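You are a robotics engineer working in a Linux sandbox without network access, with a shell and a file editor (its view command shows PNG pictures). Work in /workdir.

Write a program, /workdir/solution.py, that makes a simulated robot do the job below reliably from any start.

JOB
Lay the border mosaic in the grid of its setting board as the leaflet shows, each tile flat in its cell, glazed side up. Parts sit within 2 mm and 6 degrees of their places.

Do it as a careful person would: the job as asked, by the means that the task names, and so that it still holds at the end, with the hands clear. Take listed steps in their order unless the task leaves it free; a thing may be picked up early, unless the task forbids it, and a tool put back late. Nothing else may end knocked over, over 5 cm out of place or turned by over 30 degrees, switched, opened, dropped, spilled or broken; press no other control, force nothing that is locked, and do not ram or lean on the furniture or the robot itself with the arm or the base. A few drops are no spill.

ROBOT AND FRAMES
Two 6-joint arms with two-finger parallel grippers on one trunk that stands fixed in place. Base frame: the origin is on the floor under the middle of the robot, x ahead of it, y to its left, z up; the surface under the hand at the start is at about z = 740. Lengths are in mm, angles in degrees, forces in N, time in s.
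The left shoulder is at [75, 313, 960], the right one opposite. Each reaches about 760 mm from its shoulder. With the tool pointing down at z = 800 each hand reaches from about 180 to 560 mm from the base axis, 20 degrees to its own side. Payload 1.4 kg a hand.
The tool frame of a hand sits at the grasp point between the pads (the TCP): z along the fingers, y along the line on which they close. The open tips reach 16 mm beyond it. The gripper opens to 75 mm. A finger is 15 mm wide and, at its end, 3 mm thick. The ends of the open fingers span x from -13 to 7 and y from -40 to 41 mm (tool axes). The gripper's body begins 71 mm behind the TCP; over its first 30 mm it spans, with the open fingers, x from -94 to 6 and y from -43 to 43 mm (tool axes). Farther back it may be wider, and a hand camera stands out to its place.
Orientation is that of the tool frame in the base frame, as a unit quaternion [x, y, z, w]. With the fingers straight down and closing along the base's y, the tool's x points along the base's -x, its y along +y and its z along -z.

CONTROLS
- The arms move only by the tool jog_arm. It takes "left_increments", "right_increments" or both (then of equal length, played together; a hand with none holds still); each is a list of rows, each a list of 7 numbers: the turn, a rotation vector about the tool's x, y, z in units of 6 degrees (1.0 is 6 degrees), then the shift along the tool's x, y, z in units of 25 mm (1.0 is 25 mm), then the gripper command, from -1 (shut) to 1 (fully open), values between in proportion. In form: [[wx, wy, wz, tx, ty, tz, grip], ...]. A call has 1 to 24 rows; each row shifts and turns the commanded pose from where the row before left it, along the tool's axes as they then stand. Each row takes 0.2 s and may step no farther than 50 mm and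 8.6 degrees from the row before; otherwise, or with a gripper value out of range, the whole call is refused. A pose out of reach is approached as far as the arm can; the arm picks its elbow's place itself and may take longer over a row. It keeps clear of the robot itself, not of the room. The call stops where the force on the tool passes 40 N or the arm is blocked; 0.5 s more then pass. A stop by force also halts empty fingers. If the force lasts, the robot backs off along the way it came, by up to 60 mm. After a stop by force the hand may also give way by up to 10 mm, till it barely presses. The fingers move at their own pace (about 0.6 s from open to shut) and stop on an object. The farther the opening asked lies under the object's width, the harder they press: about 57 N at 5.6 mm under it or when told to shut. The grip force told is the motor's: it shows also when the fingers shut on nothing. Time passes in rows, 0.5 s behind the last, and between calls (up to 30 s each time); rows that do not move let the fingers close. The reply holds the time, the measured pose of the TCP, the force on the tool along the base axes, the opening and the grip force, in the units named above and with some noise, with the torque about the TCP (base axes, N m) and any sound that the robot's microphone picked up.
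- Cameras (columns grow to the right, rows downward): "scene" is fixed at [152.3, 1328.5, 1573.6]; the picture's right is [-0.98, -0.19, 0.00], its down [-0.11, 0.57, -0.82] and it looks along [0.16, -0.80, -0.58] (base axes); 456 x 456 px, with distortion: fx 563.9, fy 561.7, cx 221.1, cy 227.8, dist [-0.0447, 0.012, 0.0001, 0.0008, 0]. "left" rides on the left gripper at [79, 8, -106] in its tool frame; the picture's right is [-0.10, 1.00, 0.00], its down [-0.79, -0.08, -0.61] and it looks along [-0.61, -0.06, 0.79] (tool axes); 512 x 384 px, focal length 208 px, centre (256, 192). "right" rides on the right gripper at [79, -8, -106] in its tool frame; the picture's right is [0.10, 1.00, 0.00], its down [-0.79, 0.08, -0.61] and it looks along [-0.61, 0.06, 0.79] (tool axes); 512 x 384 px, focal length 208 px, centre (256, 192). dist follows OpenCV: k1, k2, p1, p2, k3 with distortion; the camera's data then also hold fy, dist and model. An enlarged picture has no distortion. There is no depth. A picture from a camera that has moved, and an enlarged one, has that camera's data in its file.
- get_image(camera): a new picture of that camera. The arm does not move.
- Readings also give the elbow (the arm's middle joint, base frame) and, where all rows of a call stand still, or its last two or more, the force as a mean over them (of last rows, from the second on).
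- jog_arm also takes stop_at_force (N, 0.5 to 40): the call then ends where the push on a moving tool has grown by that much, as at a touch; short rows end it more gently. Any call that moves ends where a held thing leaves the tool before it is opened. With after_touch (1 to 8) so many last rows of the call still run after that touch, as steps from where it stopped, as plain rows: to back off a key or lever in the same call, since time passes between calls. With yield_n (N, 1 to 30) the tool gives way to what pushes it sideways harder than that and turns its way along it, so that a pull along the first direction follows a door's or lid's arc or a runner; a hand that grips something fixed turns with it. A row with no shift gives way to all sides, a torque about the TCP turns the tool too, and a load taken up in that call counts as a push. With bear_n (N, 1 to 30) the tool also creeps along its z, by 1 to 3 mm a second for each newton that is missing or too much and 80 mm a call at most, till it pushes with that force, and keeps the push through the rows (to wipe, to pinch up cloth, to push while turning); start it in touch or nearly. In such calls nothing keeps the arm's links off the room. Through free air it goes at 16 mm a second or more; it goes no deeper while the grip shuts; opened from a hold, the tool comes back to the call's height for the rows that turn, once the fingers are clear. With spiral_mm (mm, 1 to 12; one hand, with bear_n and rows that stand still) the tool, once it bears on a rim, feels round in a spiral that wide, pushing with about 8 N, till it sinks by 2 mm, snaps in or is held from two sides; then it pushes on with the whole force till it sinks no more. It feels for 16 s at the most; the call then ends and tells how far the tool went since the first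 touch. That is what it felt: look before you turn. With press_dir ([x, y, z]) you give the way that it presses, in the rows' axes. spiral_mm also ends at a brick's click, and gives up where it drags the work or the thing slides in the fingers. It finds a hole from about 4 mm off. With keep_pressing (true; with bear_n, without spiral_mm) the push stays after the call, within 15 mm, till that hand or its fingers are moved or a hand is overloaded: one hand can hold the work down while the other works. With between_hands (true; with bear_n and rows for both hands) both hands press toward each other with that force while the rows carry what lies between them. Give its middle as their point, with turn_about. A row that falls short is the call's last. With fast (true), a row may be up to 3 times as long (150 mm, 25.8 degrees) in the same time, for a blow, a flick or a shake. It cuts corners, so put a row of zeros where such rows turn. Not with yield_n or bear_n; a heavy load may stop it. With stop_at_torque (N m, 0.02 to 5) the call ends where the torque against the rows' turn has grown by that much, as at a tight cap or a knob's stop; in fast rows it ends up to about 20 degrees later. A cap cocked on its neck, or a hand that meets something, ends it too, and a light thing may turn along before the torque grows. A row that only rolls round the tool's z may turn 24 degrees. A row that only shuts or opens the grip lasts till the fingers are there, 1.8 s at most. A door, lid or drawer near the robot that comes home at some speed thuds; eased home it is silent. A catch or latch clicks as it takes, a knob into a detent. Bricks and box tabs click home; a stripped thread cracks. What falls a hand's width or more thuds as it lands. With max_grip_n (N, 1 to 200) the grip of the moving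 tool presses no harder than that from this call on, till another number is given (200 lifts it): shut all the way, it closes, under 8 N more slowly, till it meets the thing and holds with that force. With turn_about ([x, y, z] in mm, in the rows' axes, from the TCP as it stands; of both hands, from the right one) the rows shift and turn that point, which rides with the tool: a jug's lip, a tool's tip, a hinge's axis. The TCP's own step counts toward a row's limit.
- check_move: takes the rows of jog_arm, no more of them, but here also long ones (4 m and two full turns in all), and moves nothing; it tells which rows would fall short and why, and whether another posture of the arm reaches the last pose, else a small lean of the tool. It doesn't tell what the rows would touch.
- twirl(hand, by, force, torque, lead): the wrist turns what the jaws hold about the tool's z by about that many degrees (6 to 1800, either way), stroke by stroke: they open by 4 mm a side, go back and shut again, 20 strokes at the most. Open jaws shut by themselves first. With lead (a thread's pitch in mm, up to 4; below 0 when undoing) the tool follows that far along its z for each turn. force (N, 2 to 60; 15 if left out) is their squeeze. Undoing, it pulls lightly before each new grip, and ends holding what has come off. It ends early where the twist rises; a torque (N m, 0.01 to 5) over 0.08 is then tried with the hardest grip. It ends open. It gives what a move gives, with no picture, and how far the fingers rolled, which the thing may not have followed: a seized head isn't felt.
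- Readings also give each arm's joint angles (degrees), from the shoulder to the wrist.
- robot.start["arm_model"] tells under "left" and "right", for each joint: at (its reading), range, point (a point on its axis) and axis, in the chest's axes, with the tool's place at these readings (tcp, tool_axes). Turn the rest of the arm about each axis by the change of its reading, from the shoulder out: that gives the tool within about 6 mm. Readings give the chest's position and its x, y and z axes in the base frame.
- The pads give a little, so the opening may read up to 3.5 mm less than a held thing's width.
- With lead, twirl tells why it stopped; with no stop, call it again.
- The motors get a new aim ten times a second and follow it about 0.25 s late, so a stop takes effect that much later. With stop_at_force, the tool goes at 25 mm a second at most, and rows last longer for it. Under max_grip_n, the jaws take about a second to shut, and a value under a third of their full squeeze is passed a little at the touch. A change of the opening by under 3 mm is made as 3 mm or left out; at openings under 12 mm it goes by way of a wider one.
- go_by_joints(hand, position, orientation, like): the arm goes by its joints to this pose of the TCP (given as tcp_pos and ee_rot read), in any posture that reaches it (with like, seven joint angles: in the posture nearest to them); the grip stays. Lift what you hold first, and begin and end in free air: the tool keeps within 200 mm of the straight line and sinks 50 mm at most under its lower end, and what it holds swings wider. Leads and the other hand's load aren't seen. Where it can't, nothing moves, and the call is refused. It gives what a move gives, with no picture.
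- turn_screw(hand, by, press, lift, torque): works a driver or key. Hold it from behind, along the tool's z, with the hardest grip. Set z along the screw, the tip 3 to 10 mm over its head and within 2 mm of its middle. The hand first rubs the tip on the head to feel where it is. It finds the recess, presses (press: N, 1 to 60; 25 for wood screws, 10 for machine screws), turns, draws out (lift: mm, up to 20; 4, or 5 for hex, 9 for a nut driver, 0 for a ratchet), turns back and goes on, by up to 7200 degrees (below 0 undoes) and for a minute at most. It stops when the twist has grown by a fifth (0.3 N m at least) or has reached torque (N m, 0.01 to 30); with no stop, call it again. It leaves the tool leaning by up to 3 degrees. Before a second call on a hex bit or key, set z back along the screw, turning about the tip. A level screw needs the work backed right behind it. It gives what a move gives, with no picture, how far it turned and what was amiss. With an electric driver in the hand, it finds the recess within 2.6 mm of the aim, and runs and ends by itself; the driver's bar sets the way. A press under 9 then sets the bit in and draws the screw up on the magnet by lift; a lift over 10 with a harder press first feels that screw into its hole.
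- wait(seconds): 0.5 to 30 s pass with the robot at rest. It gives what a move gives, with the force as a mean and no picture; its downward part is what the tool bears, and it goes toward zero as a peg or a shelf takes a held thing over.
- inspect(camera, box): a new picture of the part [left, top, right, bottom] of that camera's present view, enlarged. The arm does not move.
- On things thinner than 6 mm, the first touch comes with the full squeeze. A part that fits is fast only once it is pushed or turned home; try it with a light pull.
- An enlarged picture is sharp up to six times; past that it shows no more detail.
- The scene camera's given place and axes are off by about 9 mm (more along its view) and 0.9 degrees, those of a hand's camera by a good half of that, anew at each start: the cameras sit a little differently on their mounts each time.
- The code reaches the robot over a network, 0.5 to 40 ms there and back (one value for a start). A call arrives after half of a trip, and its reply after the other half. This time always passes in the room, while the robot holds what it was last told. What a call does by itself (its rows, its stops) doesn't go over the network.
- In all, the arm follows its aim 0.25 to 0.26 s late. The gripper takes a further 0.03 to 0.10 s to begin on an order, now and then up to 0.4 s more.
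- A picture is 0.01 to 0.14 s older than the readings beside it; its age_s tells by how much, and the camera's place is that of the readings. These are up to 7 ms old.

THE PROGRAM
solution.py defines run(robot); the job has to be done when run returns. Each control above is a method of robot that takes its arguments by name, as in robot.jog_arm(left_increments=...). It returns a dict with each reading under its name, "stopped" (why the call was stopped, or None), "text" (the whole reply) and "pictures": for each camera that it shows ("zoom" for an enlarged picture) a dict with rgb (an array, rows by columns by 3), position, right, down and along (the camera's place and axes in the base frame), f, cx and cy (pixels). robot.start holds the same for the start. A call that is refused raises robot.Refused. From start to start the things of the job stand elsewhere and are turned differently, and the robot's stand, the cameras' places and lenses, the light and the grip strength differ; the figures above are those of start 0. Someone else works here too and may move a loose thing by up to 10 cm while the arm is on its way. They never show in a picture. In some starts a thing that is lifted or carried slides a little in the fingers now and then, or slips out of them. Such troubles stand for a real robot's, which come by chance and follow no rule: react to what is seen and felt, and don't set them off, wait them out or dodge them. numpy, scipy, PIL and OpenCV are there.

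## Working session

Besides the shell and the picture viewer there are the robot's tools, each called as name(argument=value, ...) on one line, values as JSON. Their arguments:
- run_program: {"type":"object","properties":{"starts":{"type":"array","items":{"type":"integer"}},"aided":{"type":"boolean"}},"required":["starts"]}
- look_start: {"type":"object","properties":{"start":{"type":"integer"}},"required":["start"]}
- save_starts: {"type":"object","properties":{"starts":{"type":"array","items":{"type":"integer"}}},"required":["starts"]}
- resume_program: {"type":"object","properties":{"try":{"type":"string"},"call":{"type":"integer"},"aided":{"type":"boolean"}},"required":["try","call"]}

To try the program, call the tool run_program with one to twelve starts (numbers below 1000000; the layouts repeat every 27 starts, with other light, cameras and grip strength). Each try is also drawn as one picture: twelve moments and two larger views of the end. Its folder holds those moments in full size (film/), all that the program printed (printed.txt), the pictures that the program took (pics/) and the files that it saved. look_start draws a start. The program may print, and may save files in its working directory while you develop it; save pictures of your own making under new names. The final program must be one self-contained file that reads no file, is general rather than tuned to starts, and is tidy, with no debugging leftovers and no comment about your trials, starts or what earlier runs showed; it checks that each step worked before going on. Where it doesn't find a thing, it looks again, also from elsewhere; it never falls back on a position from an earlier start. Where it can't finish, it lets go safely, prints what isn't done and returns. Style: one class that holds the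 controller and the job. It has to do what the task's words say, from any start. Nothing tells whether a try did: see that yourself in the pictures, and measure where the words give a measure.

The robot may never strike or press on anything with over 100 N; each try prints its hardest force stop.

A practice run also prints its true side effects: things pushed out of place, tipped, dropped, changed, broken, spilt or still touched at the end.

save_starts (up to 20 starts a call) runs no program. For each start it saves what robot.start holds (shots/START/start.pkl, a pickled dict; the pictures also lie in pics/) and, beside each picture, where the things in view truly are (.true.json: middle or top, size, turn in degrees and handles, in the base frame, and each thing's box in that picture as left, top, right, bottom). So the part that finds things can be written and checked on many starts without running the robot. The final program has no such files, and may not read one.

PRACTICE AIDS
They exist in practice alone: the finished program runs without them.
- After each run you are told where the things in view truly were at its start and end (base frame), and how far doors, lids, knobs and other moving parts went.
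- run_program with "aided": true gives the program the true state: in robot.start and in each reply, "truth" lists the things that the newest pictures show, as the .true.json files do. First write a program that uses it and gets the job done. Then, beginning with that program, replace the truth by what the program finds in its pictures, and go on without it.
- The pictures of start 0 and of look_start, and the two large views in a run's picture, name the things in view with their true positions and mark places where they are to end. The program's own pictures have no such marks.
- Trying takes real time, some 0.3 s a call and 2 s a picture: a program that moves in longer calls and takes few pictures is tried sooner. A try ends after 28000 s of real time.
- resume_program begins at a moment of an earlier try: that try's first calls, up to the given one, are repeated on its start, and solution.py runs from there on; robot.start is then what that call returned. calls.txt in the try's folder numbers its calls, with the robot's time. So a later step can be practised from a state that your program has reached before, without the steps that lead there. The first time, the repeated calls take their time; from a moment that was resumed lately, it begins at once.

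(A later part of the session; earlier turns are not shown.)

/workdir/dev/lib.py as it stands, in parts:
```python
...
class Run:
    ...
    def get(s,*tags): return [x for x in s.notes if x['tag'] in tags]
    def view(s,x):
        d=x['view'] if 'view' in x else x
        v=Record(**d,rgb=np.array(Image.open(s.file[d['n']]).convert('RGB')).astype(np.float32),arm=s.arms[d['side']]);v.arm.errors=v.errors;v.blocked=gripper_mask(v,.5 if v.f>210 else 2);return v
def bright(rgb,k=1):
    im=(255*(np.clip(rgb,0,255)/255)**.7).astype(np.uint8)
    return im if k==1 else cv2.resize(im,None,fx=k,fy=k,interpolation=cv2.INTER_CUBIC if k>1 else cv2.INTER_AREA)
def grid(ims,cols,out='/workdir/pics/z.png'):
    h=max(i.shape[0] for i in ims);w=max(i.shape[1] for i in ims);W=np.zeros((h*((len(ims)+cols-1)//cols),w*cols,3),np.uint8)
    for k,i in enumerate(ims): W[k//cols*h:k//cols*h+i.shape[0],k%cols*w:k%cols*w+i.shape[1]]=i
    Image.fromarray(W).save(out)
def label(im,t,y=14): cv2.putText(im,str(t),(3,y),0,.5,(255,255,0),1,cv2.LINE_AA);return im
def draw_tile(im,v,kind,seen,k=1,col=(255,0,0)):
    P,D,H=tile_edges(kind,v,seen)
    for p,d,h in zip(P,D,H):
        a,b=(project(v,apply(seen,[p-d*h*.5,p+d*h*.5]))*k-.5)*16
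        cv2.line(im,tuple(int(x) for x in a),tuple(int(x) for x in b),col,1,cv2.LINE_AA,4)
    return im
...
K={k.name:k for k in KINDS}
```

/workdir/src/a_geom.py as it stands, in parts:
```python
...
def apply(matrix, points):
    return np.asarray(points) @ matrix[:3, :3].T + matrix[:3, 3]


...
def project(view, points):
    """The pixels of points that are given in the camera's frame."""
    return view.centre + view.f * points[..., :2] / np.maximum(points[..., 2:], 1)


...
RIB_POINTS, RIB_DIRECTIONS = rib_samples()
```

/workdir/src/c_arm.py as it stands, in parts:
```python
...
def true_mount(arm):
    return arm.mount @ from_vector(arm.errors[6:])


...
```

run_program(starts=[4,10])

```text
start 4: the program ran to its end; ended at 2130 s after 2330 calls; force stops 0; side effects: none; picture: runs/019_start4/film.png
truly, at the start (base frame, mm): wide bar tile middle [556.0, -240.0, 745.0], turned 125.0 degrees; lozenge tile middle [534.0, -109.0, 745.0], turned -65.0 degrees; narrow bar tile middle [572.0, 396.0, 745.0], turned 166.0 degrees; narrow bar tile middle [606.0, -353.0, 745.0], turned 13.0 degrees; corner tile middle [293.0, -145.0, 745.0], turned 86.0 degrees; corner tile middle [260.0, -331.0, 745.0], turned 96.0 degrees; corner tile middle [304.0, 371.0, 745.0], turned -112.0 degrees; corner tile middle [230.0, 463.0, 745.0], turned -129.0 degrees; pencil tile middle [514.0, 222.0, 747.0], turned -63.0 degrees; pencil tile middle [221.0, 76.0, 747.0], turned 67.0 degrees; wide bar tile middle [225.0, 559.0, 745.0], turned -99.0 degrees; lozenge tile middle [349.0, 452.0, 745.0], turned 77.0 degrees; narrow bar tile middle [440.0, -219.0, 745.0], turned 108.0 degrees; narrow bar tile middle [401.0, -332.0, 745.0], turned 22.0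 degrees; corner tile middle [431.0, 397.0, 745.0], turned 73.0 degrees; corner tile middle [217.0, 195.0, 745.0], turned 105.0 degrees
truly, at the end (base frame, mm): wide bar tile middle [358.0, 87.0, 767.0], turned 90.0 degrees; lozenge tile middle [358.0, 35.0, 767.0], turned 90.0 degrees; narrow bar tile middle [358.0, -31.0, 767.0], turned -90.0 degrees; narrow bar tile middle [358.0, -13.0, 767.0], turned -90.0 degrees; corner tile middle [341.0, 156.0, 767.0], turned 90.0 degrees; corner tile middle [375.0, 55.0, 767.0], turned -90.0 degrees; corner tile middle [341.0, 195.0, 767.0], turned 90.0 degrees; corner tile middle [375.0, 16.0, 767.0], turned -90.0 degrees; pencil tile middle [317.0, 171.0, 769.0], turned -90.0 degrees; pencil tile middle [398.0, 171.0, 769.0], turned -90.0 degrees; wide bar tile middle [357.0, 227.0, 767.0], turned 90.0 degrees; lozenge tile middle [358.0, 176.0, 767.0], turned -90.0 degrees; narrow bar tile middle [358.0, 109.0, 767.0], turned -90.0 degrees; narrow bar tile middle [358.0, 128.0, 767.0], turned -90.0 degrees; corner tile middle [374.0, 196.0, 767.0], turned -90.0 degrees; corner tile middle [341.0, 15.0, 767.0], turned 89.0 degrees
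Not done, as not every pencil could be laid. Still to be laid: pencil, pencil.
{'TILE': 34, 'FERRY': 8, 'DRAG': 3, 'RELEASE': 19, 'SEAT': 20, 'TROUBLE': 18, 'SLIP': 1}
calls 2330 sim 2130.2 real 3061 cpu 85

start 10: the program ran to its end; ended at 647 s after 817 calls; force stops 0; side effects: none; picture: runs/019_start10/film.png
truly, at the start (base frame, mm): wide bar tile middle [339.0, 313.0, 745.0], turned 27.0 degrees; lozenge tile middle [424.0, 166.0, 745.0], turned -37.0 degrees; narrow bar tile middle [479.0, 315.0, 745.0], turned 113.0 degrees; corner tile middle [548.0, 529.0, 745.0], turned 70.0 degrees; corner tile middle [624.0, 357.0, 745.0], turned -21.0 degrees; corner tile middle [32.0, 727.0, 745.0], turned -24.0 degrees; corner tile middle [125.0, 742.0, 745.0], turned -135.0 degrees; pencil tile middle [410.0, 382.0, 747.0], turned 176.0 degrees; pencil tile middle [376.0, 533.0, 747.0], turned 130.0 degrees; lozenge tile middle [-66.0, 887.0, 745.0], turned 168.0 degrees; narrow bar tile middle [303.0, 154.0, 745.0], turned -167.0 degrees; narrow bar tile middle [241.0, 246.0, 745.0], turned -63.0 degrees; corner tile middle [229.0, 740.0, 745.0], turned -159.0 degrees; corner tile middle [491.0, 122.0, 745.0], turned -72.0 degrees; corner tile middle [167.0, 780.0, 745.0], turned 21.0 degrees; pencil tile middle [246.0, 592.0, 747.0], turned -56.0 degrees
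truly, at the end (base frame, mm): wide bar tile middle [339.0, 313.0, 745.0], turned 27.0 degrees; lozenge tile middle [93.0, 554.0, 767.0], turned -45.0 degrees; narrow bar tile middle [-76.0, 743.0, 745.0], turned 82.0 degrees; narrow bar tile middle [479.0, 315.0, 745.0], turned 113.0 degrees; corner tile middle [548.0, 529.0, 745.0], turned 70.0 degrees; corner tile middle [624.0, 357.0, 745.0], turned -21.0 degrees; corner tile middle [32.0, 727.0, 745.0], turned -24.0 degrees; corner tile middle [125.0, 742.0, 745.0], turned -135.0 degrees; pencil tile middle [410.0, 382.0, 747.0], turned 176.0 degrees; pencil tile middle [376.0, 533.0, 747.0], turned 130.0 degrees; wide bar tile middle [-188.0, 687.0, 745.0], turned -162.0 degrees; lozenge tile middle [-7.0, 683.0, 745.0], turned 149.0 degrees; narrow bar tile middle [303.0, 154.0, 745.0], turned -167.0 degrees; narrow bar tile middle [241.0, 246.0, 745.0], turned -63.0 degrees; corner tile middle [-195.0, 770.0, 745.0], turned -113.0 degrees; corner tile middle [229.0, 740.0, 745.0], turned -159.0 degrees
Not done, as not every lozenge could be laid. Still to be laid: lozenge, white corner, white corner, white corner, white corner, yellow corner, yellow corner, yellow corner, yellow corner, wide bar, wide bar, narrow bar, narrow bar, narrow bar, narrow bar, pencil, pencil, pencil, pencil.
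{'TILE': 10, 'FERRY': 0, 'DRAG': 24, 'RELEASE': 1, 'SEAT': 0, 'TROUBLE': 0, 'SLIP': 0}
calls 817 sim 647.0 real 802 cpu 51
```

```bash
cd /workdir; grep -v "line up\|ribs \|match\|rub to\|load\|check_move\|locate\|gripped\|touch\|lifted" runs/019_start4/log.txt | cut -c1-200
```

```text
  59   64.2 calibrated [ -0.88   0.04   0.46  -0.19  -0.31  -4.92   0.06  -1.8  -10.03  -0.38  -0.02   0.4 ] [ 0.94  0.8  -0.6   2.02 -4.81  2.35 -2.22  1.86  1.6  -0.16  0.27  0.03] [353.95  95.69 76
  98  106.1 survey [2, 4, 3, 2, 4, 4]
 101  110.4 TILE lozenge [347.54 453.55  77.61] moved [ 1.21 -0.83] (3.5, 0, 36)
 146  145.8    RELEASE 2 [ 0.07 -0.12  5.78 -0.38 -0.2  -0.06]
 156  154.2 LAID lozenge [-0.27  0.41 -0.69 -0.32  0.57  0.06] [-0.91 -0.86 -0.47 -0.51] 0.58
 160  162.4 TILE lozenge [ 528.64 -120.7   116.41] moved [0.99 5.04] None
 160  162.4 FERRY right 20 [481.04  63.5  116.41]
 178  188.1 TILE lozenge [479.75  61.93 116.41] moved [-1.29 -1.56] (3.5, 0, 36)
 203  211.3    RELEASE 0 [ 0.11 -0.38  5.43 -0.08  0.21  0.01]
 213  219.8 LAID lozenge [-0.57 -0.44 -0.31 -0.33  0.91 -0.34] [-0.66 -0.49  0.04 -0.13] 0.51
 229  225.6 TILE white corner [ 426.36  391.78 -107.12] moved [ 2.17 -2.21] (3.5, 0, 30)
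 233  229.0 TROUBLE the white corner isn't where it was
 251  235.4 TILE white corner [212.18 188.6  -77.02] moved [-1.48  0.22] None
 252  235.4 DRAG left 35.00 [ 34.64 -20.     0.  ]
 265  254.8 TILE white corner [ 376.78  369.61 -119.17] moved [-1.38  3.09] (3.5, 0, 30)
 314  293.1    RELEASE 3 [-0.3  -0.2   6.68 -0.03  1.57  0.44]
 324  301.8 LAID white corner [-3.15  1.14  1.91  5.44  7.61 -0.9 ] [ 3.5   3.55 -0.91  1.94] 0.62
 325  303.2    SEAT [ 0.04 -1.85  0.  ] [-3.22  1.15  0.  ]
 341  323.4 LAID white corner [ 0.21 -0.32 -0.81 -0.04  0.31  0.55] [-0.83 -0.69 -0.87 -0.89] 0.63
 348  331.1 TILE white corner [ 279.57 -159.01  -95.08] moved [-4.82 -1.25] (3.5, 10, 30)
 373  350.4    RELEASE 1 [ 0.06 -0.2   6.06  0.16 -0.49  0.19]
 383  358.7 LAID white corner [ 0.01 -0.21 -0.85 -0.02  0.05  0.15] [-0.86 -0.83 -0.86 -0.87] 0.61
 389  363.2 TILE white corner [244.01 173.79 -77.02] moved [-1.31  3.69] (3.5, 0, 30)
 495  435.6    RELEASE 9 [ 0.56 -0.13  5.88 -0.14 -0.07 -0.13]
 505  444.0 LAID white corner [ 0.05  0.31 -0.96 -0.11 -0.1   1.08] [-0.99 -0.98 -0.92 -0.97] 0.61
 509  451.5 TILE white corner [ 251.12 -346.79  -83.04] moved [7.67 6.35] None
 544  451.5 FERRY right 0 [ 277.55 -117.04 -143.04]
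 561  477.2 TILE white corner [ 275.57 -116.39 -143.25] moved [-1.98  0.66] (3.5, 0, 30)
 610  514.0    RELEASE 3 [-0.34  0.18  5.61  0.05 -0.04  0.  ]
 620  522.4 LAID white corner [-0.33 -0.38 -0.79 -0.05  0.83 -0.39] [-0.81 -0.47 -0.95 -0.98] 0.58
 623  527.0 TILE yellow corner [ 303.51  368.05 -113.14] moved [0.28 2.32] (3.5, 10, 30)
 660  557.4    RELEASE 1 [-0.23 -0.11  5.96 -0.55 -0.55  0.3 ]
 670  566.1 LAID yellow corner [-0.02  0.63  0.52 -1.08  0.59  0.03] [0.85 0.73 0.16 0.5 ] 0.57
 674  570.3 TILE yellow corner [ 209.33  381.48 -179.37] moved [-1.54 -0.48] None
 674  570.3 DRAG left 20.00 [95.26 55.    0.  ]
 687  594.7 TILE yellow corner [ 305.05  437.88 -167.33] moved [1.95 2.9 ] (3.5, 10, 30)
 714  617.2    RELEASE 0 [-0.19  0.35  6.12 -0.07  0.41  0.13]
 724  625.7 LAID yellow corner [-0.29 -0.2  -1.11  0.14  0.06 -0.35] [-1.15 -1.17 -1.09 -1.06] 0.58
 729  633.8 TILE yellow corner [ 231.97 -243.98  -28.85] moved [2.06 4.4 ] None
 729  633.8 FERRY right -20 [ 277.55 -117.04  -28.85]
 746  657.2 TILE yellow corner [ 278.97 -117.85  -28.85] moved [ 1.42 -0.8 ] (6.5, 0, 30)
 847  725.7    RELEASE 8 [-0.64 -0.34  4.8   0.24 -0.61  0.08]
 857  734.2 LAID yellow corner [-0.51  0.2  -0.61  0.02  0.51 -0.54] [-0.62 -0.73 -0.72 -0.42] 0.61
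 861  738.9 TILE yellow corner [ 227.24  461.05 -131.21] moved [-0.56  1.12] None
 862  738.9 DRAG left 0.00 [75.  0.  0.]
 874  759.5 TILE yellow corner [ 295.14  462.49 -125.19] moved [-5.6   1.44] None
 884  759.5 FERRY left 0 [301.05 467.98 -65.19]
 900  780.1 TILE yellow corner [300.55 469.37 -64.98] moved [-0.5  1.4] (6.5, 0, 30)
 941  811.6    RELEASE 2 [-0.25 -0.3   6.19  0.12  0.14 -0.21]
 951  820.0 LAID yellow corner [-0.42  0.4  -0.61 -0.05  0.3  -0.2 ] [-0.6  -0.66 -0.68 -0.51] 0.61
 954  826.0 TILE wide bar [222.71 564.89  79.  ] moved [-1.91  1.47] (3.5, 0, 64)
1065  904.9    RELEASE 9 [-0.59  0.03  5.08  0.    0.04  0.11]
1075  913.4 LAID wide bar [-1.98 -0.36  1.03 -0.06  8.67  0.07] [ 2.87 -0.74 -0.81  2.81] 0.43
1076  914.9    SEAT [1.86 1.47 0.  ] [2.02 0.35 0.  ]
1091  933.7 LAID wide bar [ 0.51 -0.31 -0.89 -0.3   0.06  0.05] [-0.71 -0.73 -1.06 -1.04] 0.55
1095  941.0 TILE wide bar [ 550.3  -253.37  122.89] moved [-0.6  -2.45] None
1095  941.0 FERRY right 0 [ 279.49 -136.95 -177.11]
1111  964.2 TILE wide bar [ 281.54 -135.85    4.39] moved [2.05 1.1 ] (3.5, 0, 64)
1155  997.4    RELEASE 2 [ 0.08  0.21  5.91 -0.2   0.1  -0.28]
1165 1005.8 LAID wide bar [-0.46  0.01 -0.38  0.02 -2.1  -0.26] [-0.83  0.05  0.07 -0.8 ] 0.55
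1168 1011.4 TILE narrow bar [572.32 394.32 163.71] moved [4.57 2.39] (3.5, 0, 16)
1211 1044.9    RELEASE 2 [-0.25  0.05  5.15 -0.12 -0.06  0.37]
1221 1054.3 LAID narrow bar [-0.34  0.01 -0.49 -0.11 -3.77 -0.11] [-0.96  0.09 -0.02 -1.08] 0.48
1225 1062.5 TILE narrow bar [ 393.09 -343.58   22.74] moved [ 2.39 -0.19] None
1225 1062.5 FERRY right 0 [ 279.49 -136.95   22.74]
1240 1085.1 TILE narrow bar [ 277.65 -132.2    22.74] moved [-1.83  4.75] (3.5, 0, 64)
1278 1114.4    RELEASE 2 [-0.03  0.26  5.32  0.    0.53 -0.02]
1288 1123.1 LAID narrow bar [ 0.57 -0.35 -0.13  0.2  -3.3   0.04] [-0.7   0.22  0.44 -0.48] 0.49
1293 1131.5 TILE narrow bar [ 432.99 -231.49  109.14] moved [2.02 2.9 ] None
1293 1131.5 FERRY right 0 [ 279.49 -136.95  169.14]
1309 1153.7 TILE narrow bar [ 274.26 -136.32  168.26] moved [-5.23  0.63] (6.5, 0, 16)
1366 1197.4    RELEASE 4 [-0.14 -0.1   8.5  -0.16 -0.14  0.13]
1376 1206.5 LAID narrow bar [-1.17  0.73  1.53  0.97 -2.49 -0.09] [0.64 1.34 2.43 1.73] 0.54
1377 1208.2    SEAT [-0.02 -1.88  0.  ] [ 1.17 -0.73  0.  ]
1391 1224.3 LAID narrow bar [ 1.42  0.49 -1.81  0.06 -4.64 -0.3 ] [-2.5  -1.2  -1.12 -2.42] 0.52
1395 1231.9 TILE narrow bar [ 599.06 -366.45   13.64] moved [ 0.64 -1.5 ] None
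1396 1231.9 FERRY right -10 [ 279.49 -136.95   13.64]
1414 1260.4 TILE narrow bar [ 280.21 -134.43   13.64] moved [0.72 2.52] (3.5, 0, 64)
1529 1340.3    RELEASE 11 [ 0.29  0.08  5.38 -0.21 -0.45  0.28]
1539 1349.2 LAID narrow bar [ 0.19 -0.15 -0.8  -0.   -0.44  0.39] [-0.85 -0.73 -0.74 -0.86] 0.52
1543 1354.1 TILE pencil [510.64 216.89 114.78] moved [ 0.94 -2.27] (6.5, 0, 12)
1567 1372.8    RELEASE 0 [ 0.15 -0.29  6.85 -1.1  -0.03  0.12]
1577 1381.1 LAID pencil [-0.11  0.07 -0.64  0.25  0.06  0.1 ] [-0.59 -0.73 -0.68 -0.54] 0.57
1583 1385.9 TILE pencil [214.98  72.85  64.97] moved [-0.45  3.96] (6.5, -20, 12)
1704 1474.2    RELEASE 10 [0.48 0.36 6.23 0.32 0.47 0.  ]
1714 1483.2 LAID pencil [-3.42  2.29  2.89 24.47  0.24  0.43] [0.58 0.23 5.2  5.55] 0.60
1715 1497.1    SEAT [12.09 -0.91  0.  ] [ 3.41 -2.59  0.  ]
1736 1521.6 LAID pencil [ 1.52  2.49  1.97 23.11  0.59  0.32] [ 0.23 -1.    3.71  4.94] 0.72
1737 1523.5    SEAT [21.43 -1.79  0.  ] [-1.53 -3.    0.  ]
1754 1546.0 LAID pencil [ 0.02 -0.19 -0.72  0.29  0.06 -0.06] [-0.67 -0.82 -0.76 -0.61] 0.60
1758 1552.0 TILE pencil [507.69  21.88  21.66] moved [-0.56 -1.05] (6.5, 20, 12)
1769 1562.5   ! jog_arm stopped in row 4 (left hand): the held thing left the tool; the commanded pose is now the measured one ow a turn about the tool's z of: [180.0, -50.0] | chest position: [-0.2, 
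1769 1562.5 SLIP a pencil slipped out of the fingers [453.02  50.51 803.  ]
1775 1567.8 TILE pencil [498.83  20.53  15.16] moved [ 1.26 -2.15] (6.5, 10, 12)
1864 1630.5 TROUBLE the pencil sits askew in the fingers
1872 1641.3 TILE pencil [500.49  19.56  15.16] moved [4.85 2.88] (6.5, 20, 12)
1914 1673.8 TROUBLE the pencil sits askew in the fingers
1922 1684.7 TILE pencil [500.39  15.42  15.16] moved [3.99 0.68] (6.5, 20, 12)
2040 1766.7    RELEASE 10 [-0.08  0.22  4.93 -0.03  0.   -0.03]
2050 1775.4 LAID pencil [-2.51  2.83 -0.42  8.22 -0.19 -0.08] [-1.49 -1.06  0.66  0.22] 0.50
2051 1777.5    SEAT [-3.52 -0.19  0.  ] [ 2.51 -2.84  0.  ]
2066 1796.8 LAID pencil [-2.06  0.82  1.56  4.48  0.01  0.07] [1.1  1.08 2.02 2.04] 0.51
2067 1798.6    SEAT [ 2.21 -0.    0.  ] [ 2.06 -0.82  0.  ]
2083 1819.1 LAID pencil [-3.55  1.12 -1.55  8.87 -0.19 -0.09] [-2.7  -2.25 -0.4  -0.85] 0.45
2084 1820.9    SEAT [-1.71 -0.11  0.  ] [ 3.55 -1.13  0.  ]
2099 1840.5 LAID pencil [-3.02  2.6  -0.32  7.66 -0.23 -0.06] [-1.39 -0.85  0.75  0.21] 0.47
2100 1842.2    SEAT [-2.38 -0.14  0.  ] [ 3.02 -2.61  0.  ]
2115 1861.8 LAID pencil [0.35 0.79 1.52 4.63 0.09 0.08] [1.14 0.92 1.89 2.11] 0.51
2116 1863.6    SEAT [16.05 -0.34  0.  ] [-0.35 -0.83  0.  ]
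2130 1880.2 LAID pencil [-1.36  2.8  -0.74  7.31 -0.3  -0.09] [-1.86 -1.15  0.38 -0.33] 0.47
2131 1882.1    SEAT [-5.94 -0.22  0.  ] [ 1.36 -2.82  0.  ]
2146 1901.1 LAID pencil [-1.85  0.86  1.37  4.51 -0.02  0.02] [0.87 0.93 1.87 1.81] 0.47
2147 1902.9    SEAT [ 0.9  -0.04  0.  ] [ 1.85 -0.86  0.  ]
2159 1916.7 LAID pencil [-3.36  2.68 -0.5   7.57 -0.24 -0.08] [-1.56 -1.01  0.57  0.02] 0.50
2160 1918.4    SEAT [-2.65 -0.13  0.  ] [ 3.36 -2.69  0.  ]
2176 1939.5 LAID pencil [-4.8   1.08  1.19  5.2  -0.07  0.01] [0.57 0.73 1.82 1.65] 0.46
2177 1941.1    SEAT [ 0.07 -0.01  0.  ] [ 4.8  -1.08  0.  ]
2193 1962.5 LAID pencil [-5.23  2.78 -0.74  7.43 -0.13 -0.02] [-1.67 -1.37  0.18 -0.12] 0.46
2194 1964.3    SEAT [-0.49 -0.06  0.  ] [ 5.23 -2.78  0.  ]
2209 1984.8 LAID pencil [-4.82  1.13  1.16  5.31 -0.03  0.  ] [0.57 0.63 1.74 1.68] 0.47
2210 1986.5    SEAT [ 0.03 -0.02  0.  ] [ 4.82 -1.13  0.  ]
2225 2007.1 LAID pencil [-5.77 -0.51  0.11  6.34 -0.48 -0.2 ] [-1.11  0.02  1.34  0.21] 0.44
2226 2008.8    SEAT [ 0.78 -0.04  0.  ] [5.77 0.52 0.  ]
2241 2030.1 LAID pencil [-5.88  3.05 -0.82  8.23 -0.32 -0.07] [-2.06 -1.3   0.42 -0.34] 0.48
2242 2031.8    SEAT [-1.28 -0.07  0.  ] [ 5.89 -3.05  0.  ]
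2256 2050.9 LAID pencil [-0.46  1.63  0.93  6.69 -0.14 -0.02] [0.06 0.4  1.8  1.46] 0.45
2257 2052.7    SEAT [-3.37 -0.34  0.  ] [ 0.46 -1.63  0.  ]
2272 2071.0 LAID pencil [-0.69 -1.58 -0.65  0.52 -0.14 -0.06] [-0.87 -0.53 -0.42 -0.76] 0.47
2273 2072.8    SEAT [ 6.27 -0.02  0.  ] [0.69 1.59 0.  ]
```

View /workdir/runs/019_start4/film.png

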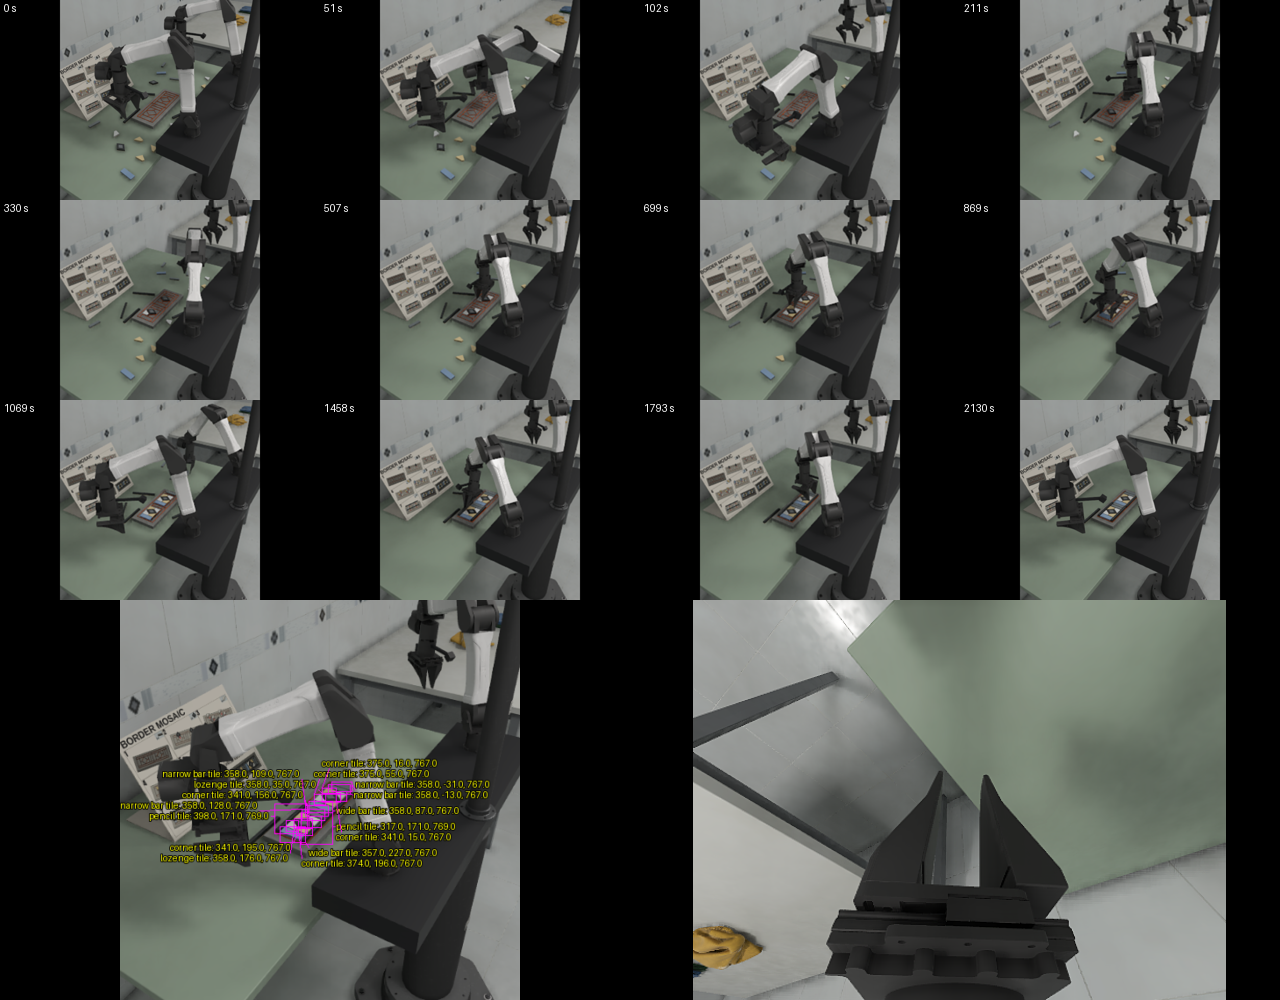

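```bash
cd /workdir && ls runs/019_start4/pics/*.png | wc -l; awk '$1>=389 && $1<=495' runs/019_start4/log.txt | cut -c1-150; awk '$1>=1758 && $1<=1870' runs/019_start4/log.txt | cut -c1-150
```

```text
512
 389  363.2 TILE white corner [244.01 173.79 -77.02] moved [-1.31  3.69] (3.5, 0, 30)
 392  365.8    match [0. 0.] 0.99 0.99
 393  365.8    locate [ 0.67 -0.62 -1.83 -0.11 -0.33 -1.7 ] 0.62
 397  370.1    gripped 29.70 of 30.50 [-1.56  0.95 -0.31 -0.2  -0.3  -0.  ]
 400  373.4    load [ 1.02 -0.21 -0.77] [ 0.19 -1.29 -1.1 ] 0.63
 401  373.4    ribs 221 0.89 [ 0.83 -1.49  2.04 -0.12 -0.15  0.04] [0.05 0.05 0.14 0.03]
 404  375.9       line up 2 [-0.5  -1.01 15.46 -0.14  0.13 -0.02] 1.01 0.61
 405  377.1       line up 1 [-0.1  -0.05  5.4   0.1   0.22 -0.02] 0.06 -0.03
 407  378.1    ribs 221 0.88 [ 1.72 -2.53  2.07 -0.06 -0.13 -0.11] [0.05 0.05 0.11 0.04]
 415  384.0       line up 7 [-1.03 -0.72  4.88 -0.05  0.28 -0.02] 0.72 0.50
 417  385.0    ribs 218 0.88 [ 1.94 -2.86  2.46 -0.05 -0.11 -0.19] [0.05 0.04 0.11 0.04]
 425  390.8       line up 7 [ 0.72  0.78  6.61  0.12 -0.22  0.05] 0.79 -1.21
 427  391.8    ribs 216 0.87 [ 1.29 -2.19  2.2   0.02 -0.13 -0.05] [0.05 0.05 0.12 0.04]
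 428  391.8    load [-0.19 -0.07  0.57] [-0.07  0.22  0.13] 0.61
 436  397.7       line up 7 [ 0.37  0.55  5.95 -0.03 -0.31 -0.06] 0.55 -0.55
 438  398.7    ribs 216 0.87 [ 1.23 -2.38  1.98 -0.02 -0.11 -0.07] [0.05 0.04 0.12 0.04]
 446  404.5       line up 7 [-0.95 -0.59  4.25 -0.33  0.15  0.13] 0.64 1.18
 448  405.5    ribs 217 0.88 [ 1.29 -2.23  2.4  -0.05 -0.12 -0.06] [0.05 0.04 0.11 0.04]
 456  411.2       line up 7 [-0.37 -0.72  4.57 -0.05 -0.24 -0.21] 0.76 0.80
 458  412.2    ribs 216 0.87 [ 0.43 -1.73  1.88  0.1  -0.06  0.03] [0.05 0.05 0.11 0.04]
 459  412.2    load [-0.1  -0.05  0.21] [-0.1  -0.12  0.07] 0.63
 467  418.1       line up 7 [ 0.36 -0.14  6.13 -0.19 -0.02  0.11] 0.39 -0.77
 470  420.1    ribs 217 0.88 [ 0.83 -1.79  2.18 -0.03 -0.14 -0.02] [0.05 0.05 0.11 0.04]
 471  420.9       line up 1 [ 0.01 -0.04  5.16  0.25  0.24 -0.16] 0.08 0.25
 473  421.9    ribs 220 0.88 [ 1.33 -2.36  1.98 -0.03 -0.09 -0.06] [0.05 0.04 0.11 0.04]
 481  427.7       line up 7 [ 1.2   1.12  5.44  0.25  0.18 -0.12] 1.24 -0.05
 483  428.7    ribs 218 0.89 [ 1.12 -1.97  2.36 -0.04 -0.19 -0.03] [0.05 0.05 0.11 0.04]
 484  428.7    load [-0.13 -0.02  0.18] [ 0.12 -0.07  0.15] 0.60
 492  434.6       line up 7 [ 0.33  0.5   5.55  0.23 -0.02  0.03] 0.50 -0.19
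 494  435.6    ribs 218 0.88 [ 0.5  -1.59  2.22 -0.07 -0.08  0.07] [0.05 0.04 0.11 0.04]
 495  435.6    load [ 0.09 -0.03 -0.08] [0.08 0.08 0.06] 0.63
 495  435.6    RELEASE 9 [ 0.56 -0.13  5.88 -0.14 -0.07 -0.13]
1758 1552.0 TILE pencil [507.69  21.88  21.66] moved [-0.56 -1.05] (6.5, 20, 12)
1762 1555.5    match [-3.  -1.5] 0.77 0.47
1763 1555.5    locate [-2.18 -0.02  1.77  0.24 -0.15  0.69] 0.55
1768 1560.7    gripped 11.10 of 12.00 [ 0.08  0.21 -0.24 -0.05  0.23  0.24]
1769 1562.5   ! jog_arm stopped in row 4 (left hand): the held thing left the tool; the commanded pose is now the measured one ow a turn about the too
1769 1562.5 SLIP a pencil slipped out of the fingers [453.02  50.51 803.  ]
1775 1567.8 TILE pencil [498.83  20.53  15.16] moved [ 1.26 -2.15] (6.5, 10, 12)
1779 1571.4    match [-3.  -1.5] 0.77 0.46
1780 1571.4    locate [-0.8  -2.22 -0.34 -0.02 -0.06  0.02] 0.44
1783 1575.0    gripped 13.00 of 12.00 [ 0.5  -0.28  1.01  0.19 -0.04 -0.06]
1786 1580.1    load [ 1.8  -0.12 -0.37] [-3.28  0.62  0.59] 0.40
1787 1580.1    ribs 44 0.77 [ 0.01 -2.91  1.83  0.15 -0.01  0.18] [2.   0.08 0.53 0.14]
1789 1581.7       line up 2 [-0.05  0.66 15.92  0.31  0.24 -0.03] 0.69 0.40
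1797 1587.7       line up 7 [ 0.14 -0.13  6.67  0.02 -0.1  -0.21] 0.38 0.71
1799 1588.7    ribs 30 0.50 [ 0.01 -2.62  1.03  0.06  0.07  0.2 ] [2.   0.33 0.65 0.23]
1803 1591.7       line up 4 [ 0.07  0.21  7.35 -0.08 -0.02 -0.01] 0.22 0.05
1805 1592.7    ribs 28 0.49 [ 0.   -0.99 -0.29 -0.02 -0.05  0.19] [2.   0.87 1.36 0.24]
1812 1597.9       line up 7 [0.3  0.03 7.28 0.16 0.1  0.02] 0.30 0.06
1814 1598.9    ribs 31 0.53 [ 0.   -1.17 -0.37 -0.03 -0.03  0.1 ] [2.   0.87 1.36 0.23]
1815 1598.9    load [ 1.16  0.01 -0.41] [-0.1  -0.23  0.06] 0.50
1817 1600.5       line up 2 [ 0.19 -0.01  7.04  0.2   0.08 -0.1 ] 0.20 -0.33
1819 1601.5    ribs 44 0.75 [ 0.02 -3.54  2.06  0.14  0.14  0.21] [2.   0.17 0.54 0.16]
1827 1607.4       line up 7 [ 0.62  0.24  7.11  0.17 -0.06  0.05] 0.63 -0.39
1829 1608.4    ribs 27 0.47 [ 0.01 -2.26  0.91  0.05  0.05  0.22] [2.   0.33 0.66 0.24]
1837 1614.4       line up 7 [ 0.28  0.83  6.36 -0.06  0.01 -0.06] 0.90 0.40
1839 1615.4    ribs 27 0.48 [ 0.   -0.98 -0.3  -0.03 -0.03  0.12] [2.   0.88 1.36 0.25]
1840 1615.4    load [ 0.22  0.01 -0.51] [ 0.06  0.08 -0.01] 0.44
1846 1619.9       line up 6 [-0.15 -0.03  7.43 -0.03  0.01  0.04] 0.15 -0.22
1848 1620.9    ribs 31 0.53 [ 0.   -0.64 -0.18 -0.02 -0.08  0.27] [2.   0.87 1.36 0.23]
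1849 1620.9    load [1.08 0.01 0.44] [-0.25 -1.11 -0.02] 0.47
1850 1621.7       line up 1 [ 0.23 -0.    6.28  0.18 -0.4  -0.09] 0.23 0.28
1853 1623.8    ribs 36 0.62 [ 0.01 -2.66  1.8   0.13  0.    0.22] [2.   0.13 0.51 0.16]
1861 1629.5       line up 7 [ 1.74  0.86  6.7   0.11 -0.07 -0.04] 1.75 -0.13
1863 1630.5    ribs 25 0.45 [ 0.   -2.62  0.92  0.04  0.09  0.09] [2.   0.33 0.68 0.24]
1864 1630.5    load [-0.87 -0.03 -0.22] [0.25 1.61 0.04] 0.40
1864 1630.5    load [-2.04 -0.04  0.16] [0.27 1.92 0.04] 0.40
1864 1630.5 TROUBLE the pencil sits askew in the fingers
```

```bash
cd /workdir && cat > dev/t16.py <<'E'
exec(open('dev/lib.py').read())
R=Run(sys.argv[1]);ns=[int(a) for a in sys.argv[2:]]
ims=[]
for x in R.get('examine'):
    if x['n'] in ns:
        for d in x['views']:
            v=R.view(d);im=bright(v.rgb,1.25);draw_tile(im,v,K[x['kind']],inv(v.eye)@x['fit'],1.25);ims.append(label(im,x['n']))
grid(ims,2)
E
python3 dev/t16.py 019_start4 1577 2050 2066
```

```text
(no output)
```

View /workdir/pics/z.png

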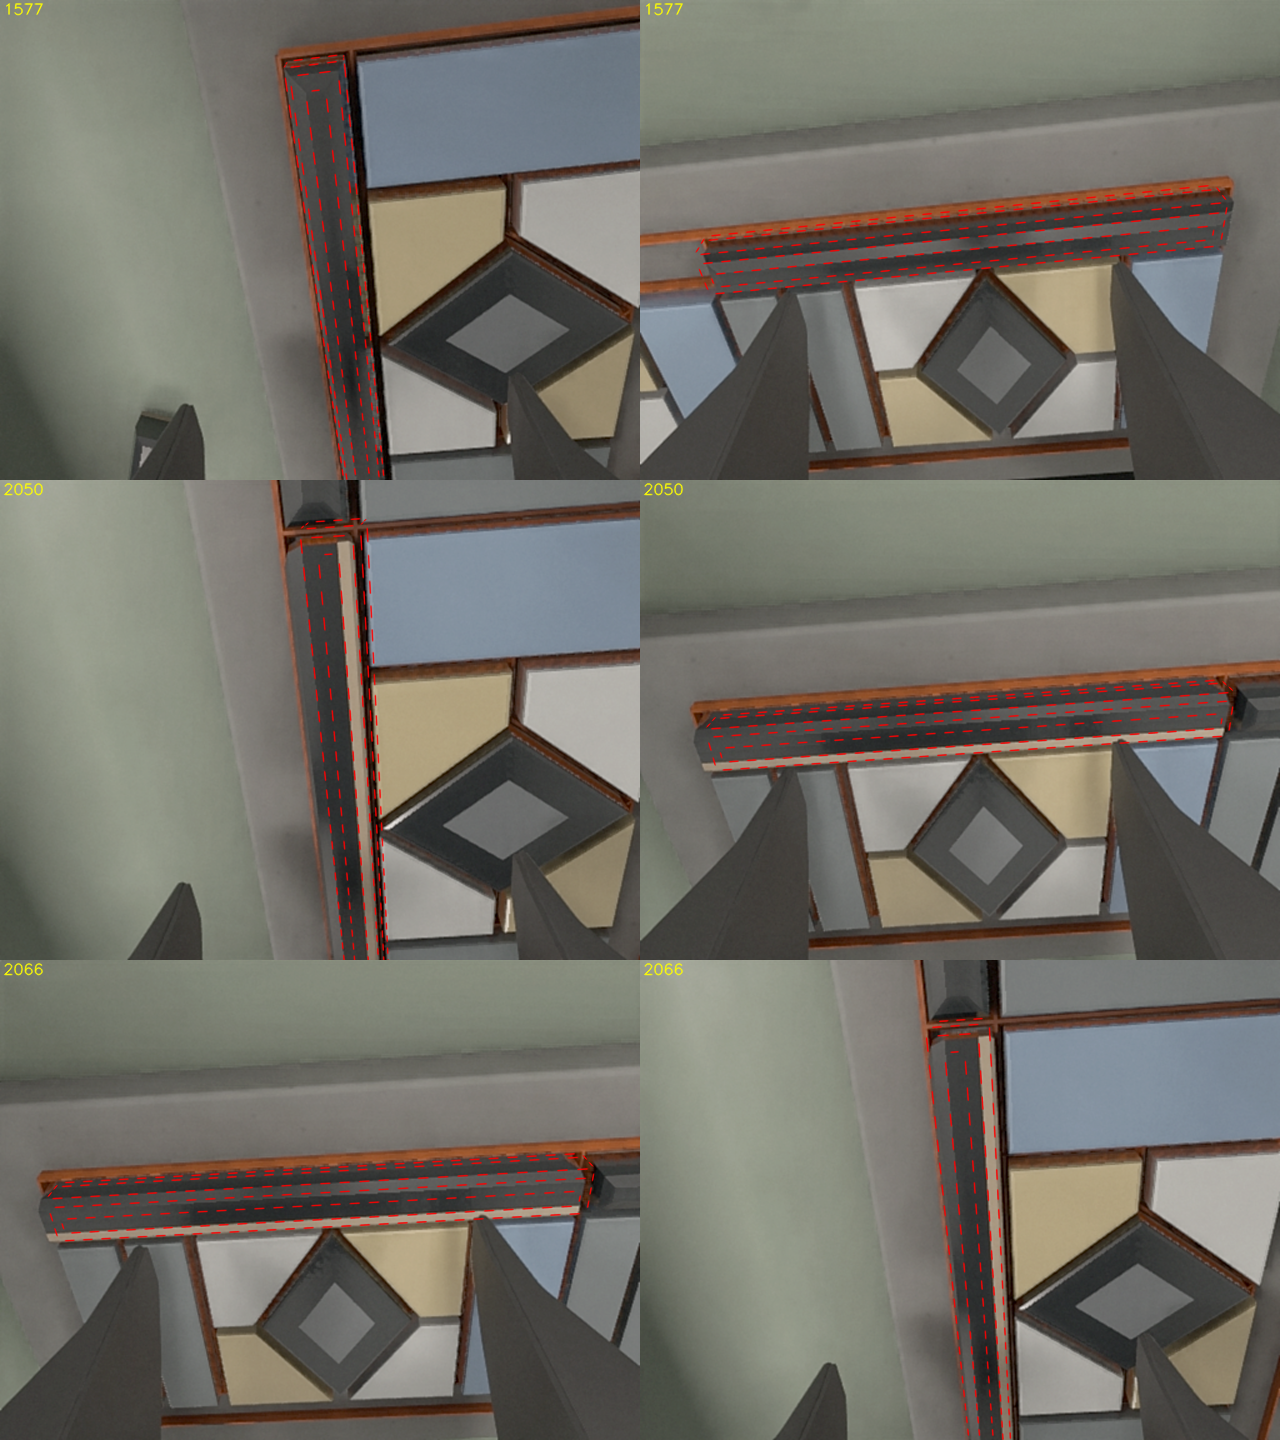

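```bash
cd /workdir && grep -v "line up\|ribs \|match\|rub to\|load\|check_move\|locate\|gripped\|touch\|lifted" runs/019_start10/log.txt | cut -c1-150 | head -30; awk '$1>=1543 && $1<=1714' runs/019_start4/log.txt | cut -c1-130
```

```text
  62   61.5 calibrated [ 0.    0.29  0.76 -0.29 -3.67 -2.38 -2.02 -0.21 -4.12 -0.02  0.13 -0.62] [0. 0. 0. 0. 0. 0. 0. 0. 0. 0. 0. 0.] [149.75 499.54 
  94  100.6 survey [2, 4, 4, 2, 3, 4]
  97  107.5 TILE lozenge [415.68 151.74 145.52] moved [-0.37 -2.62] (3.5, 0, 36)
 117  125.7    RELEASE 0 [-0.2  -0.21  5.25 -0.11  1.21 -0.13]
 128  135.0 LAID lozenge [-0.05 -0.01 -0.73  0.31  0.18  0.53] [-0.8  -0.56 -0.66 -0.9 ] 0.48
 131  140.2 TILE lozenge [-64.75 911.17 164.92] moved [-8.36 16.21] None
 172  140.2 DRAG left 35.00 [ -75.  -129.9    0. ]
 187  169.1 TILE lozenge [-129.35  725.63  164.92] moved [  2.9  -46.64] None
 223  169.1 DRAG left 0.00 [-28.28 -28.28   0.  ]
 234  191.5 TILE lozenge [-155.7   695.97  164.92] moved [-5.57  3.13] None
 286  191.5 DRAG left 0.00 [40.  0.  0.]
 300  216.4 TILE lozenge [-111.04  695.02  160.07] moved [-2.84  2.05] None
 350  216.4 DRAG left 0.00 [40.  0.  0.]
 364  241.1 TILE lozenge [-67.67 694.4  160.07] moved [-1.14  2.38] None
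 417  241.1 DRAG left 0.00 [40.  0.  0.]
 428  263.2 TILE lozenge [-23.88 692.96 155.22] moved [-0.71  1.56] None
 498  263.2 DRAG left 0.00 [-40.   0.   0.]
 511  289.0 TILE lozenge [-62.36 695.14 155.22] moved [-1.48  5.18] None
 551  289.0 DRAG left 0.00 [40.  0.  0.]
 562  310.4 TILE lozenge [-17.41 693.54 155.22] moved [0.45 1.4 ] None
 573  310.4 DRAG left 0.00 [-40.   0.   0.]
 584  331.8 DRAG left 0.00 [40.  0.  0.]
 597  352.1 DRAG left 0.00 [-40.   0.   0.]
 608  370.5 DRAG left 0.00 [40.  0.  0.]
 621  390.7 DRAG left 0.00 [-40.   0.   0.]
 633  410.1 DRAG left 0.00 [40.  0.  0.]
 645  428.2 DRAG left 0.00 [-40.   0.   0.]
 656  446.7 DRAG left 0.00 [34.64 20.    0.  ]
 668  466.0 TILE lozenge [ -5.28 719.58 150.37] moved [-3.14  5.7 ] None
 706  466.0 DRAG left 0.00 [-28.28 -28.28   0.  ]
1543 1354.1 TILE pencil [510.64 216.89 114.78] moved [ 0.94 -2.27] (6.5, 0, 12)
1547 1357.7    match [0.  1.5] 0.78 0.52
1548 1357.7    locate [-2.01  0.05  0.1  -0.51 -0.04 -0.73] 0.59
1554 1363.4    gripped 11.10 of 12.00 [-1.24  1.78 -1.21 -0.11 -0.22 -0.08]
1558 1367.7    load [-0.66 -0.17  0.74] [0.39 0.41 0.03] 0.59
1559 1367.7    ribs 56 0.66 [-0.88 -1.    0.48  0.07  0.12 -0.05] [0.11 0.17 0.62 0.12]
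1560 1368.5       line up 1 [-0.87  0.53 17.22  0.41 -0.39  0.  ] 0.87 -0.71
1564 1371.8       line up 4 [ 0.   -0.04  5.7   0.07 -0.07  0.  ] 0.04 -0.30
1566 1372.8    ribs 47 0.64 [-0.67 -1.01 -0.38 -0.04  0.09 -0.15] [0.2  0.84 1.37 0.15]
1567 1372.8    load [ 0.1   0.26 -0.39] [-1.05  0.09 -0.01] 0.60
1567 1372.8    RELEASE 0 [ 0.15 -0.29  6.85 -1.1  -0.03  0.12]
1572 1376.9    ribs 51 0.66 [-0.08 -0.93 -0.27 -0.03  0.06 -0.18] [0.17 0.76 1.4  0.13]
1576 1381.1    ribs 83 0.93 [-0.   -0.67 -0.11  0.01 -0.01 -0.07] [2.   0.53 1.02 0.17]
1577 1381.1 LAID pencil [-0.11  0.07 -0.64  0.25  0.06  0.1 ] [-0.59 -0.73 -0.68 -0.54] 0.57
1583 1385.9 TILE pencil [214.98  72.85  64.97] moved [-0.45  3.96] (6.5, -20, 12)
1586 1391.8    match [0.  1.5] 0.83 0.62
1587 1391.8    locate [-0.17 -0.17  0.1   0.58  0.    0.92] 0.50
1592 1397.6    gripped 11.10 of 12.00 [ 0.11 -0.52  0.26  0.11 -0.15 -0.01]
1596 1404.6    load [ 0.61 -0.21  0.36] [0.63 0.39 0.29] 0.57
1597 1404.6    ribs 26 0.51 [ 0.   -0.66  0.01  0.    0.    0.13] [2.   0.12 1.5  0.17]
1600 1407.0       line up 2 [-0.65 -0.35 15.04 -0.1  -0.09 -0.08] 0.66 1.08
1608 1413.2       line up 7 [-0.27 -0.19  6.28 -0.03  0.08  0.32] 0.57 -0.88
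1610 1414.2    ribs 25 0.42 [-0.   -1.08 -0.    0.    0.   -0.26] [2.   0.13 1.5  0.18]
1611 1414.2    load [ 0.47 -0.33  1.31] [ 0.99 -0.05  0.36] 0.50
1619 1420.0       line up 7 [-1.19 -0.09  5.28  0.02  0.16  0.01] 1.19 0.22
1621 1421.0    ribs 25 0.42 [-0.   -0.99 -0.01  0.    0.   -0.2 ] [2.   0.13 1.5  0.18]
1629 1426.8       line up 7 [ 0.8   1.53  5.87  0.26 -0.24 -0.18] 1.76 -0.25
1631 1427.8    ribs 26 0.43 [-0.   -0.83 -0.01  0.    0.   -0.04] [2.   0.12 1.5  0.17]
1632 1427.8    load [ 0.26  0.19 -0.39] [-0.55  1.34 -0.1 ] 0.55
1640 1433.8       line up 7 [ 0.44  0.99  6.4   0.   -0.18 -0.2 ] 1.23 -0.89
1642 1434.8    ribs 26 0.43 [-0.   -0.98 -0.01  0.    0.   -0.05] [2.   0.12 1.5  0.17]
1648 1439.2       line up 6 [ 0.14 -0.16  5.92  0.04 -0.01  0.06] 0.23 -0.61
1650 1440.2    ribs 28 0.33 [-1.46 -0.99  0.13 -0.01  0.01 -0.07] [0.34 0.12 1.49 0.17]
1652 1441.7       line up 2 [-0.03 -0.09  4.78 -0.03  0.05  0.16] 0.29 0.57
1654 1442.7    ribs 26 0.31 [-1.99 -0.63  0.18 -0.01  0.01 -0.05] [0.38 0.13 1.49 0.18]
1655 1442.7    load [-0.2  -0.33  0.7 ] [ 1.04 -1.56  0.25] 0.52
1659 1445.8       line up 4 [-0.17 -0.04  5.37  0.07  0.11  0.13] 0.21 0.07
1661 1446.8    ribs 25 0.42 [-0.   -0.92 -0.02  0.    0.   -0.21] [2.   0.13 1.5  0.17]
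1669 1452.6       line up 7 [ 0.63  0.35  6.15 -0.   -0.04 -0.11] 0.65 -0.80
1671 1453.6    ribs 26 0.43 [-0.01 -1.4  -0.03  0.    0.   -0.29] [2.   0.13 1.5  0.17]
1672 1453.6    load [ 0.02  0.19 -0.41] [-0.64  2.1  -0.05] 0.56
1680 1459.5       line up 7 [-0.05  0.06  4.71 -0.09  0.04  0.02] 0.09 0.65
1682 1460.5    ribs 31 0.36 [-1.24 -0.89  0.1   0.    0.01 -0.13] [0.3  0.11 1.49 0.14]
1683 1460.5    load [ 0.02 -0.15  0.61] [ 0.49 -0.99  0.05] 0.51
1691 1466.4       line up 7 [ 0.38  0.1   5.08  0.04 -0.09 -0.06] 0.38 0.34
1693 1467.5    ribs 25 0.42 [-0.01 -1.4  -0.03  0.    0.   -0.24] [2.   0.14 1.5  0.19]
1701 1473.2       line up 7 [ 0.18 -0.66  4.81  0.08 -0.16 -0.29] 1.00 0.68
1703 1474.2    ribs 17 0.28 [-0.   -0.46 -0.01  0.    0.   -0.09] [2.   0.24 1.5  0.27]
1704 1474.2    load [-0.01  0.03 -0.23] [-0.11  0.23  0.02] 0.55
1704 1474.2    RELEASE 10 [0.48 0.36 6.23 0.32 0.47 0.  ]
1709 1479.0    ribs 43 0.49 [-0.93  0.53 -0.05  0.01 -0.01  0.03] [0.19 0.13 1.5  0.14]
1713 1483.2    ribs 85 0.83 [-1.98 -0.33 -0.9  -0.06  0.18  0.08] [0.14 0.03 0.5  0.04]
1714 1483.2 LAID pencil [-3.42  2.29  2.89 24.47  0.24  0.43] [0.58 0.23 5.2  5.55] 0.60
```

```bash
cd /workdir && cat > dev/t17.py <<'E'
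exec(open('dev/lib.py').read())
R=Run(sys.argv[1]);ns=[int(a) for a in sys.argv[2:]]
ims=[]
for x in R.get('register','load','locate'):
    if x['n'] in ns:
        v=R.view(x);k=1.25;im=bright(v.rgb,k)
        if x['tag']=='register':
            for p in project(v,apply(x['ribs'],RIB_POINTS[x['visible']]))*k: cv2.circle(im,(int(p[0]),int(p[1])),1,(0,255,255),-1)
        elif x['tag']=='load': draw_tile(im,v,K[x['kind']],inv(true_mount(v.arm))@x['fit'],k)
        else: draw_tile(im,v,K[x['kind']],inv(v.eye)@x['fit'],k)
        ims.append(label(im,f"{x['tag']} {x['n']}"))
grid(ims,2)
E
python3 - <<'E'
exec(open('/workdir/dev/lib.py').read())
R=Run('019_start4')
print([(x['tag'][:3],x['n']) for x in R.get('register','load','locate') if 1540<x['n']<1790])
E
```

```text
[('loc', 1548), ('loa', 1558), ('reg', 1559), ('reg', 1566), ('loa', 1567), ('reg', 1572), ('reg', 1576), ('loc', 1587), ('loa', 1596), ('reg', 1597), ('reg', 1610), ('loa', 1611), ('reg', 1621), ('reg', 1631), ('loa', 1632), ('reg', 1642), ('reg', 1650), ('reg', 1654), ('loa', 1655), ('reg', 1661), ('reg', 1671), ('loa', 1672), ('reg', 1682), ('loa', 1683), ('reg', 1693), ('reg', 1703), ('loa', 1704), ('reg', 1709), ('reg', 1713), ('reg', 1724), ('reg', 1728), ('reg', 1731), ('reg', 1735), ('reg', 1749), ('reg', 1753), ('loc', 1763), ('loc', 1780), ('loa', 1786), ('reg', 1787)]
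```

```bash
cd /workdir && python3 dev/t17.py 019_start4 1566 1567 1597 1610 1611 1787
```

```text
(no output)
```

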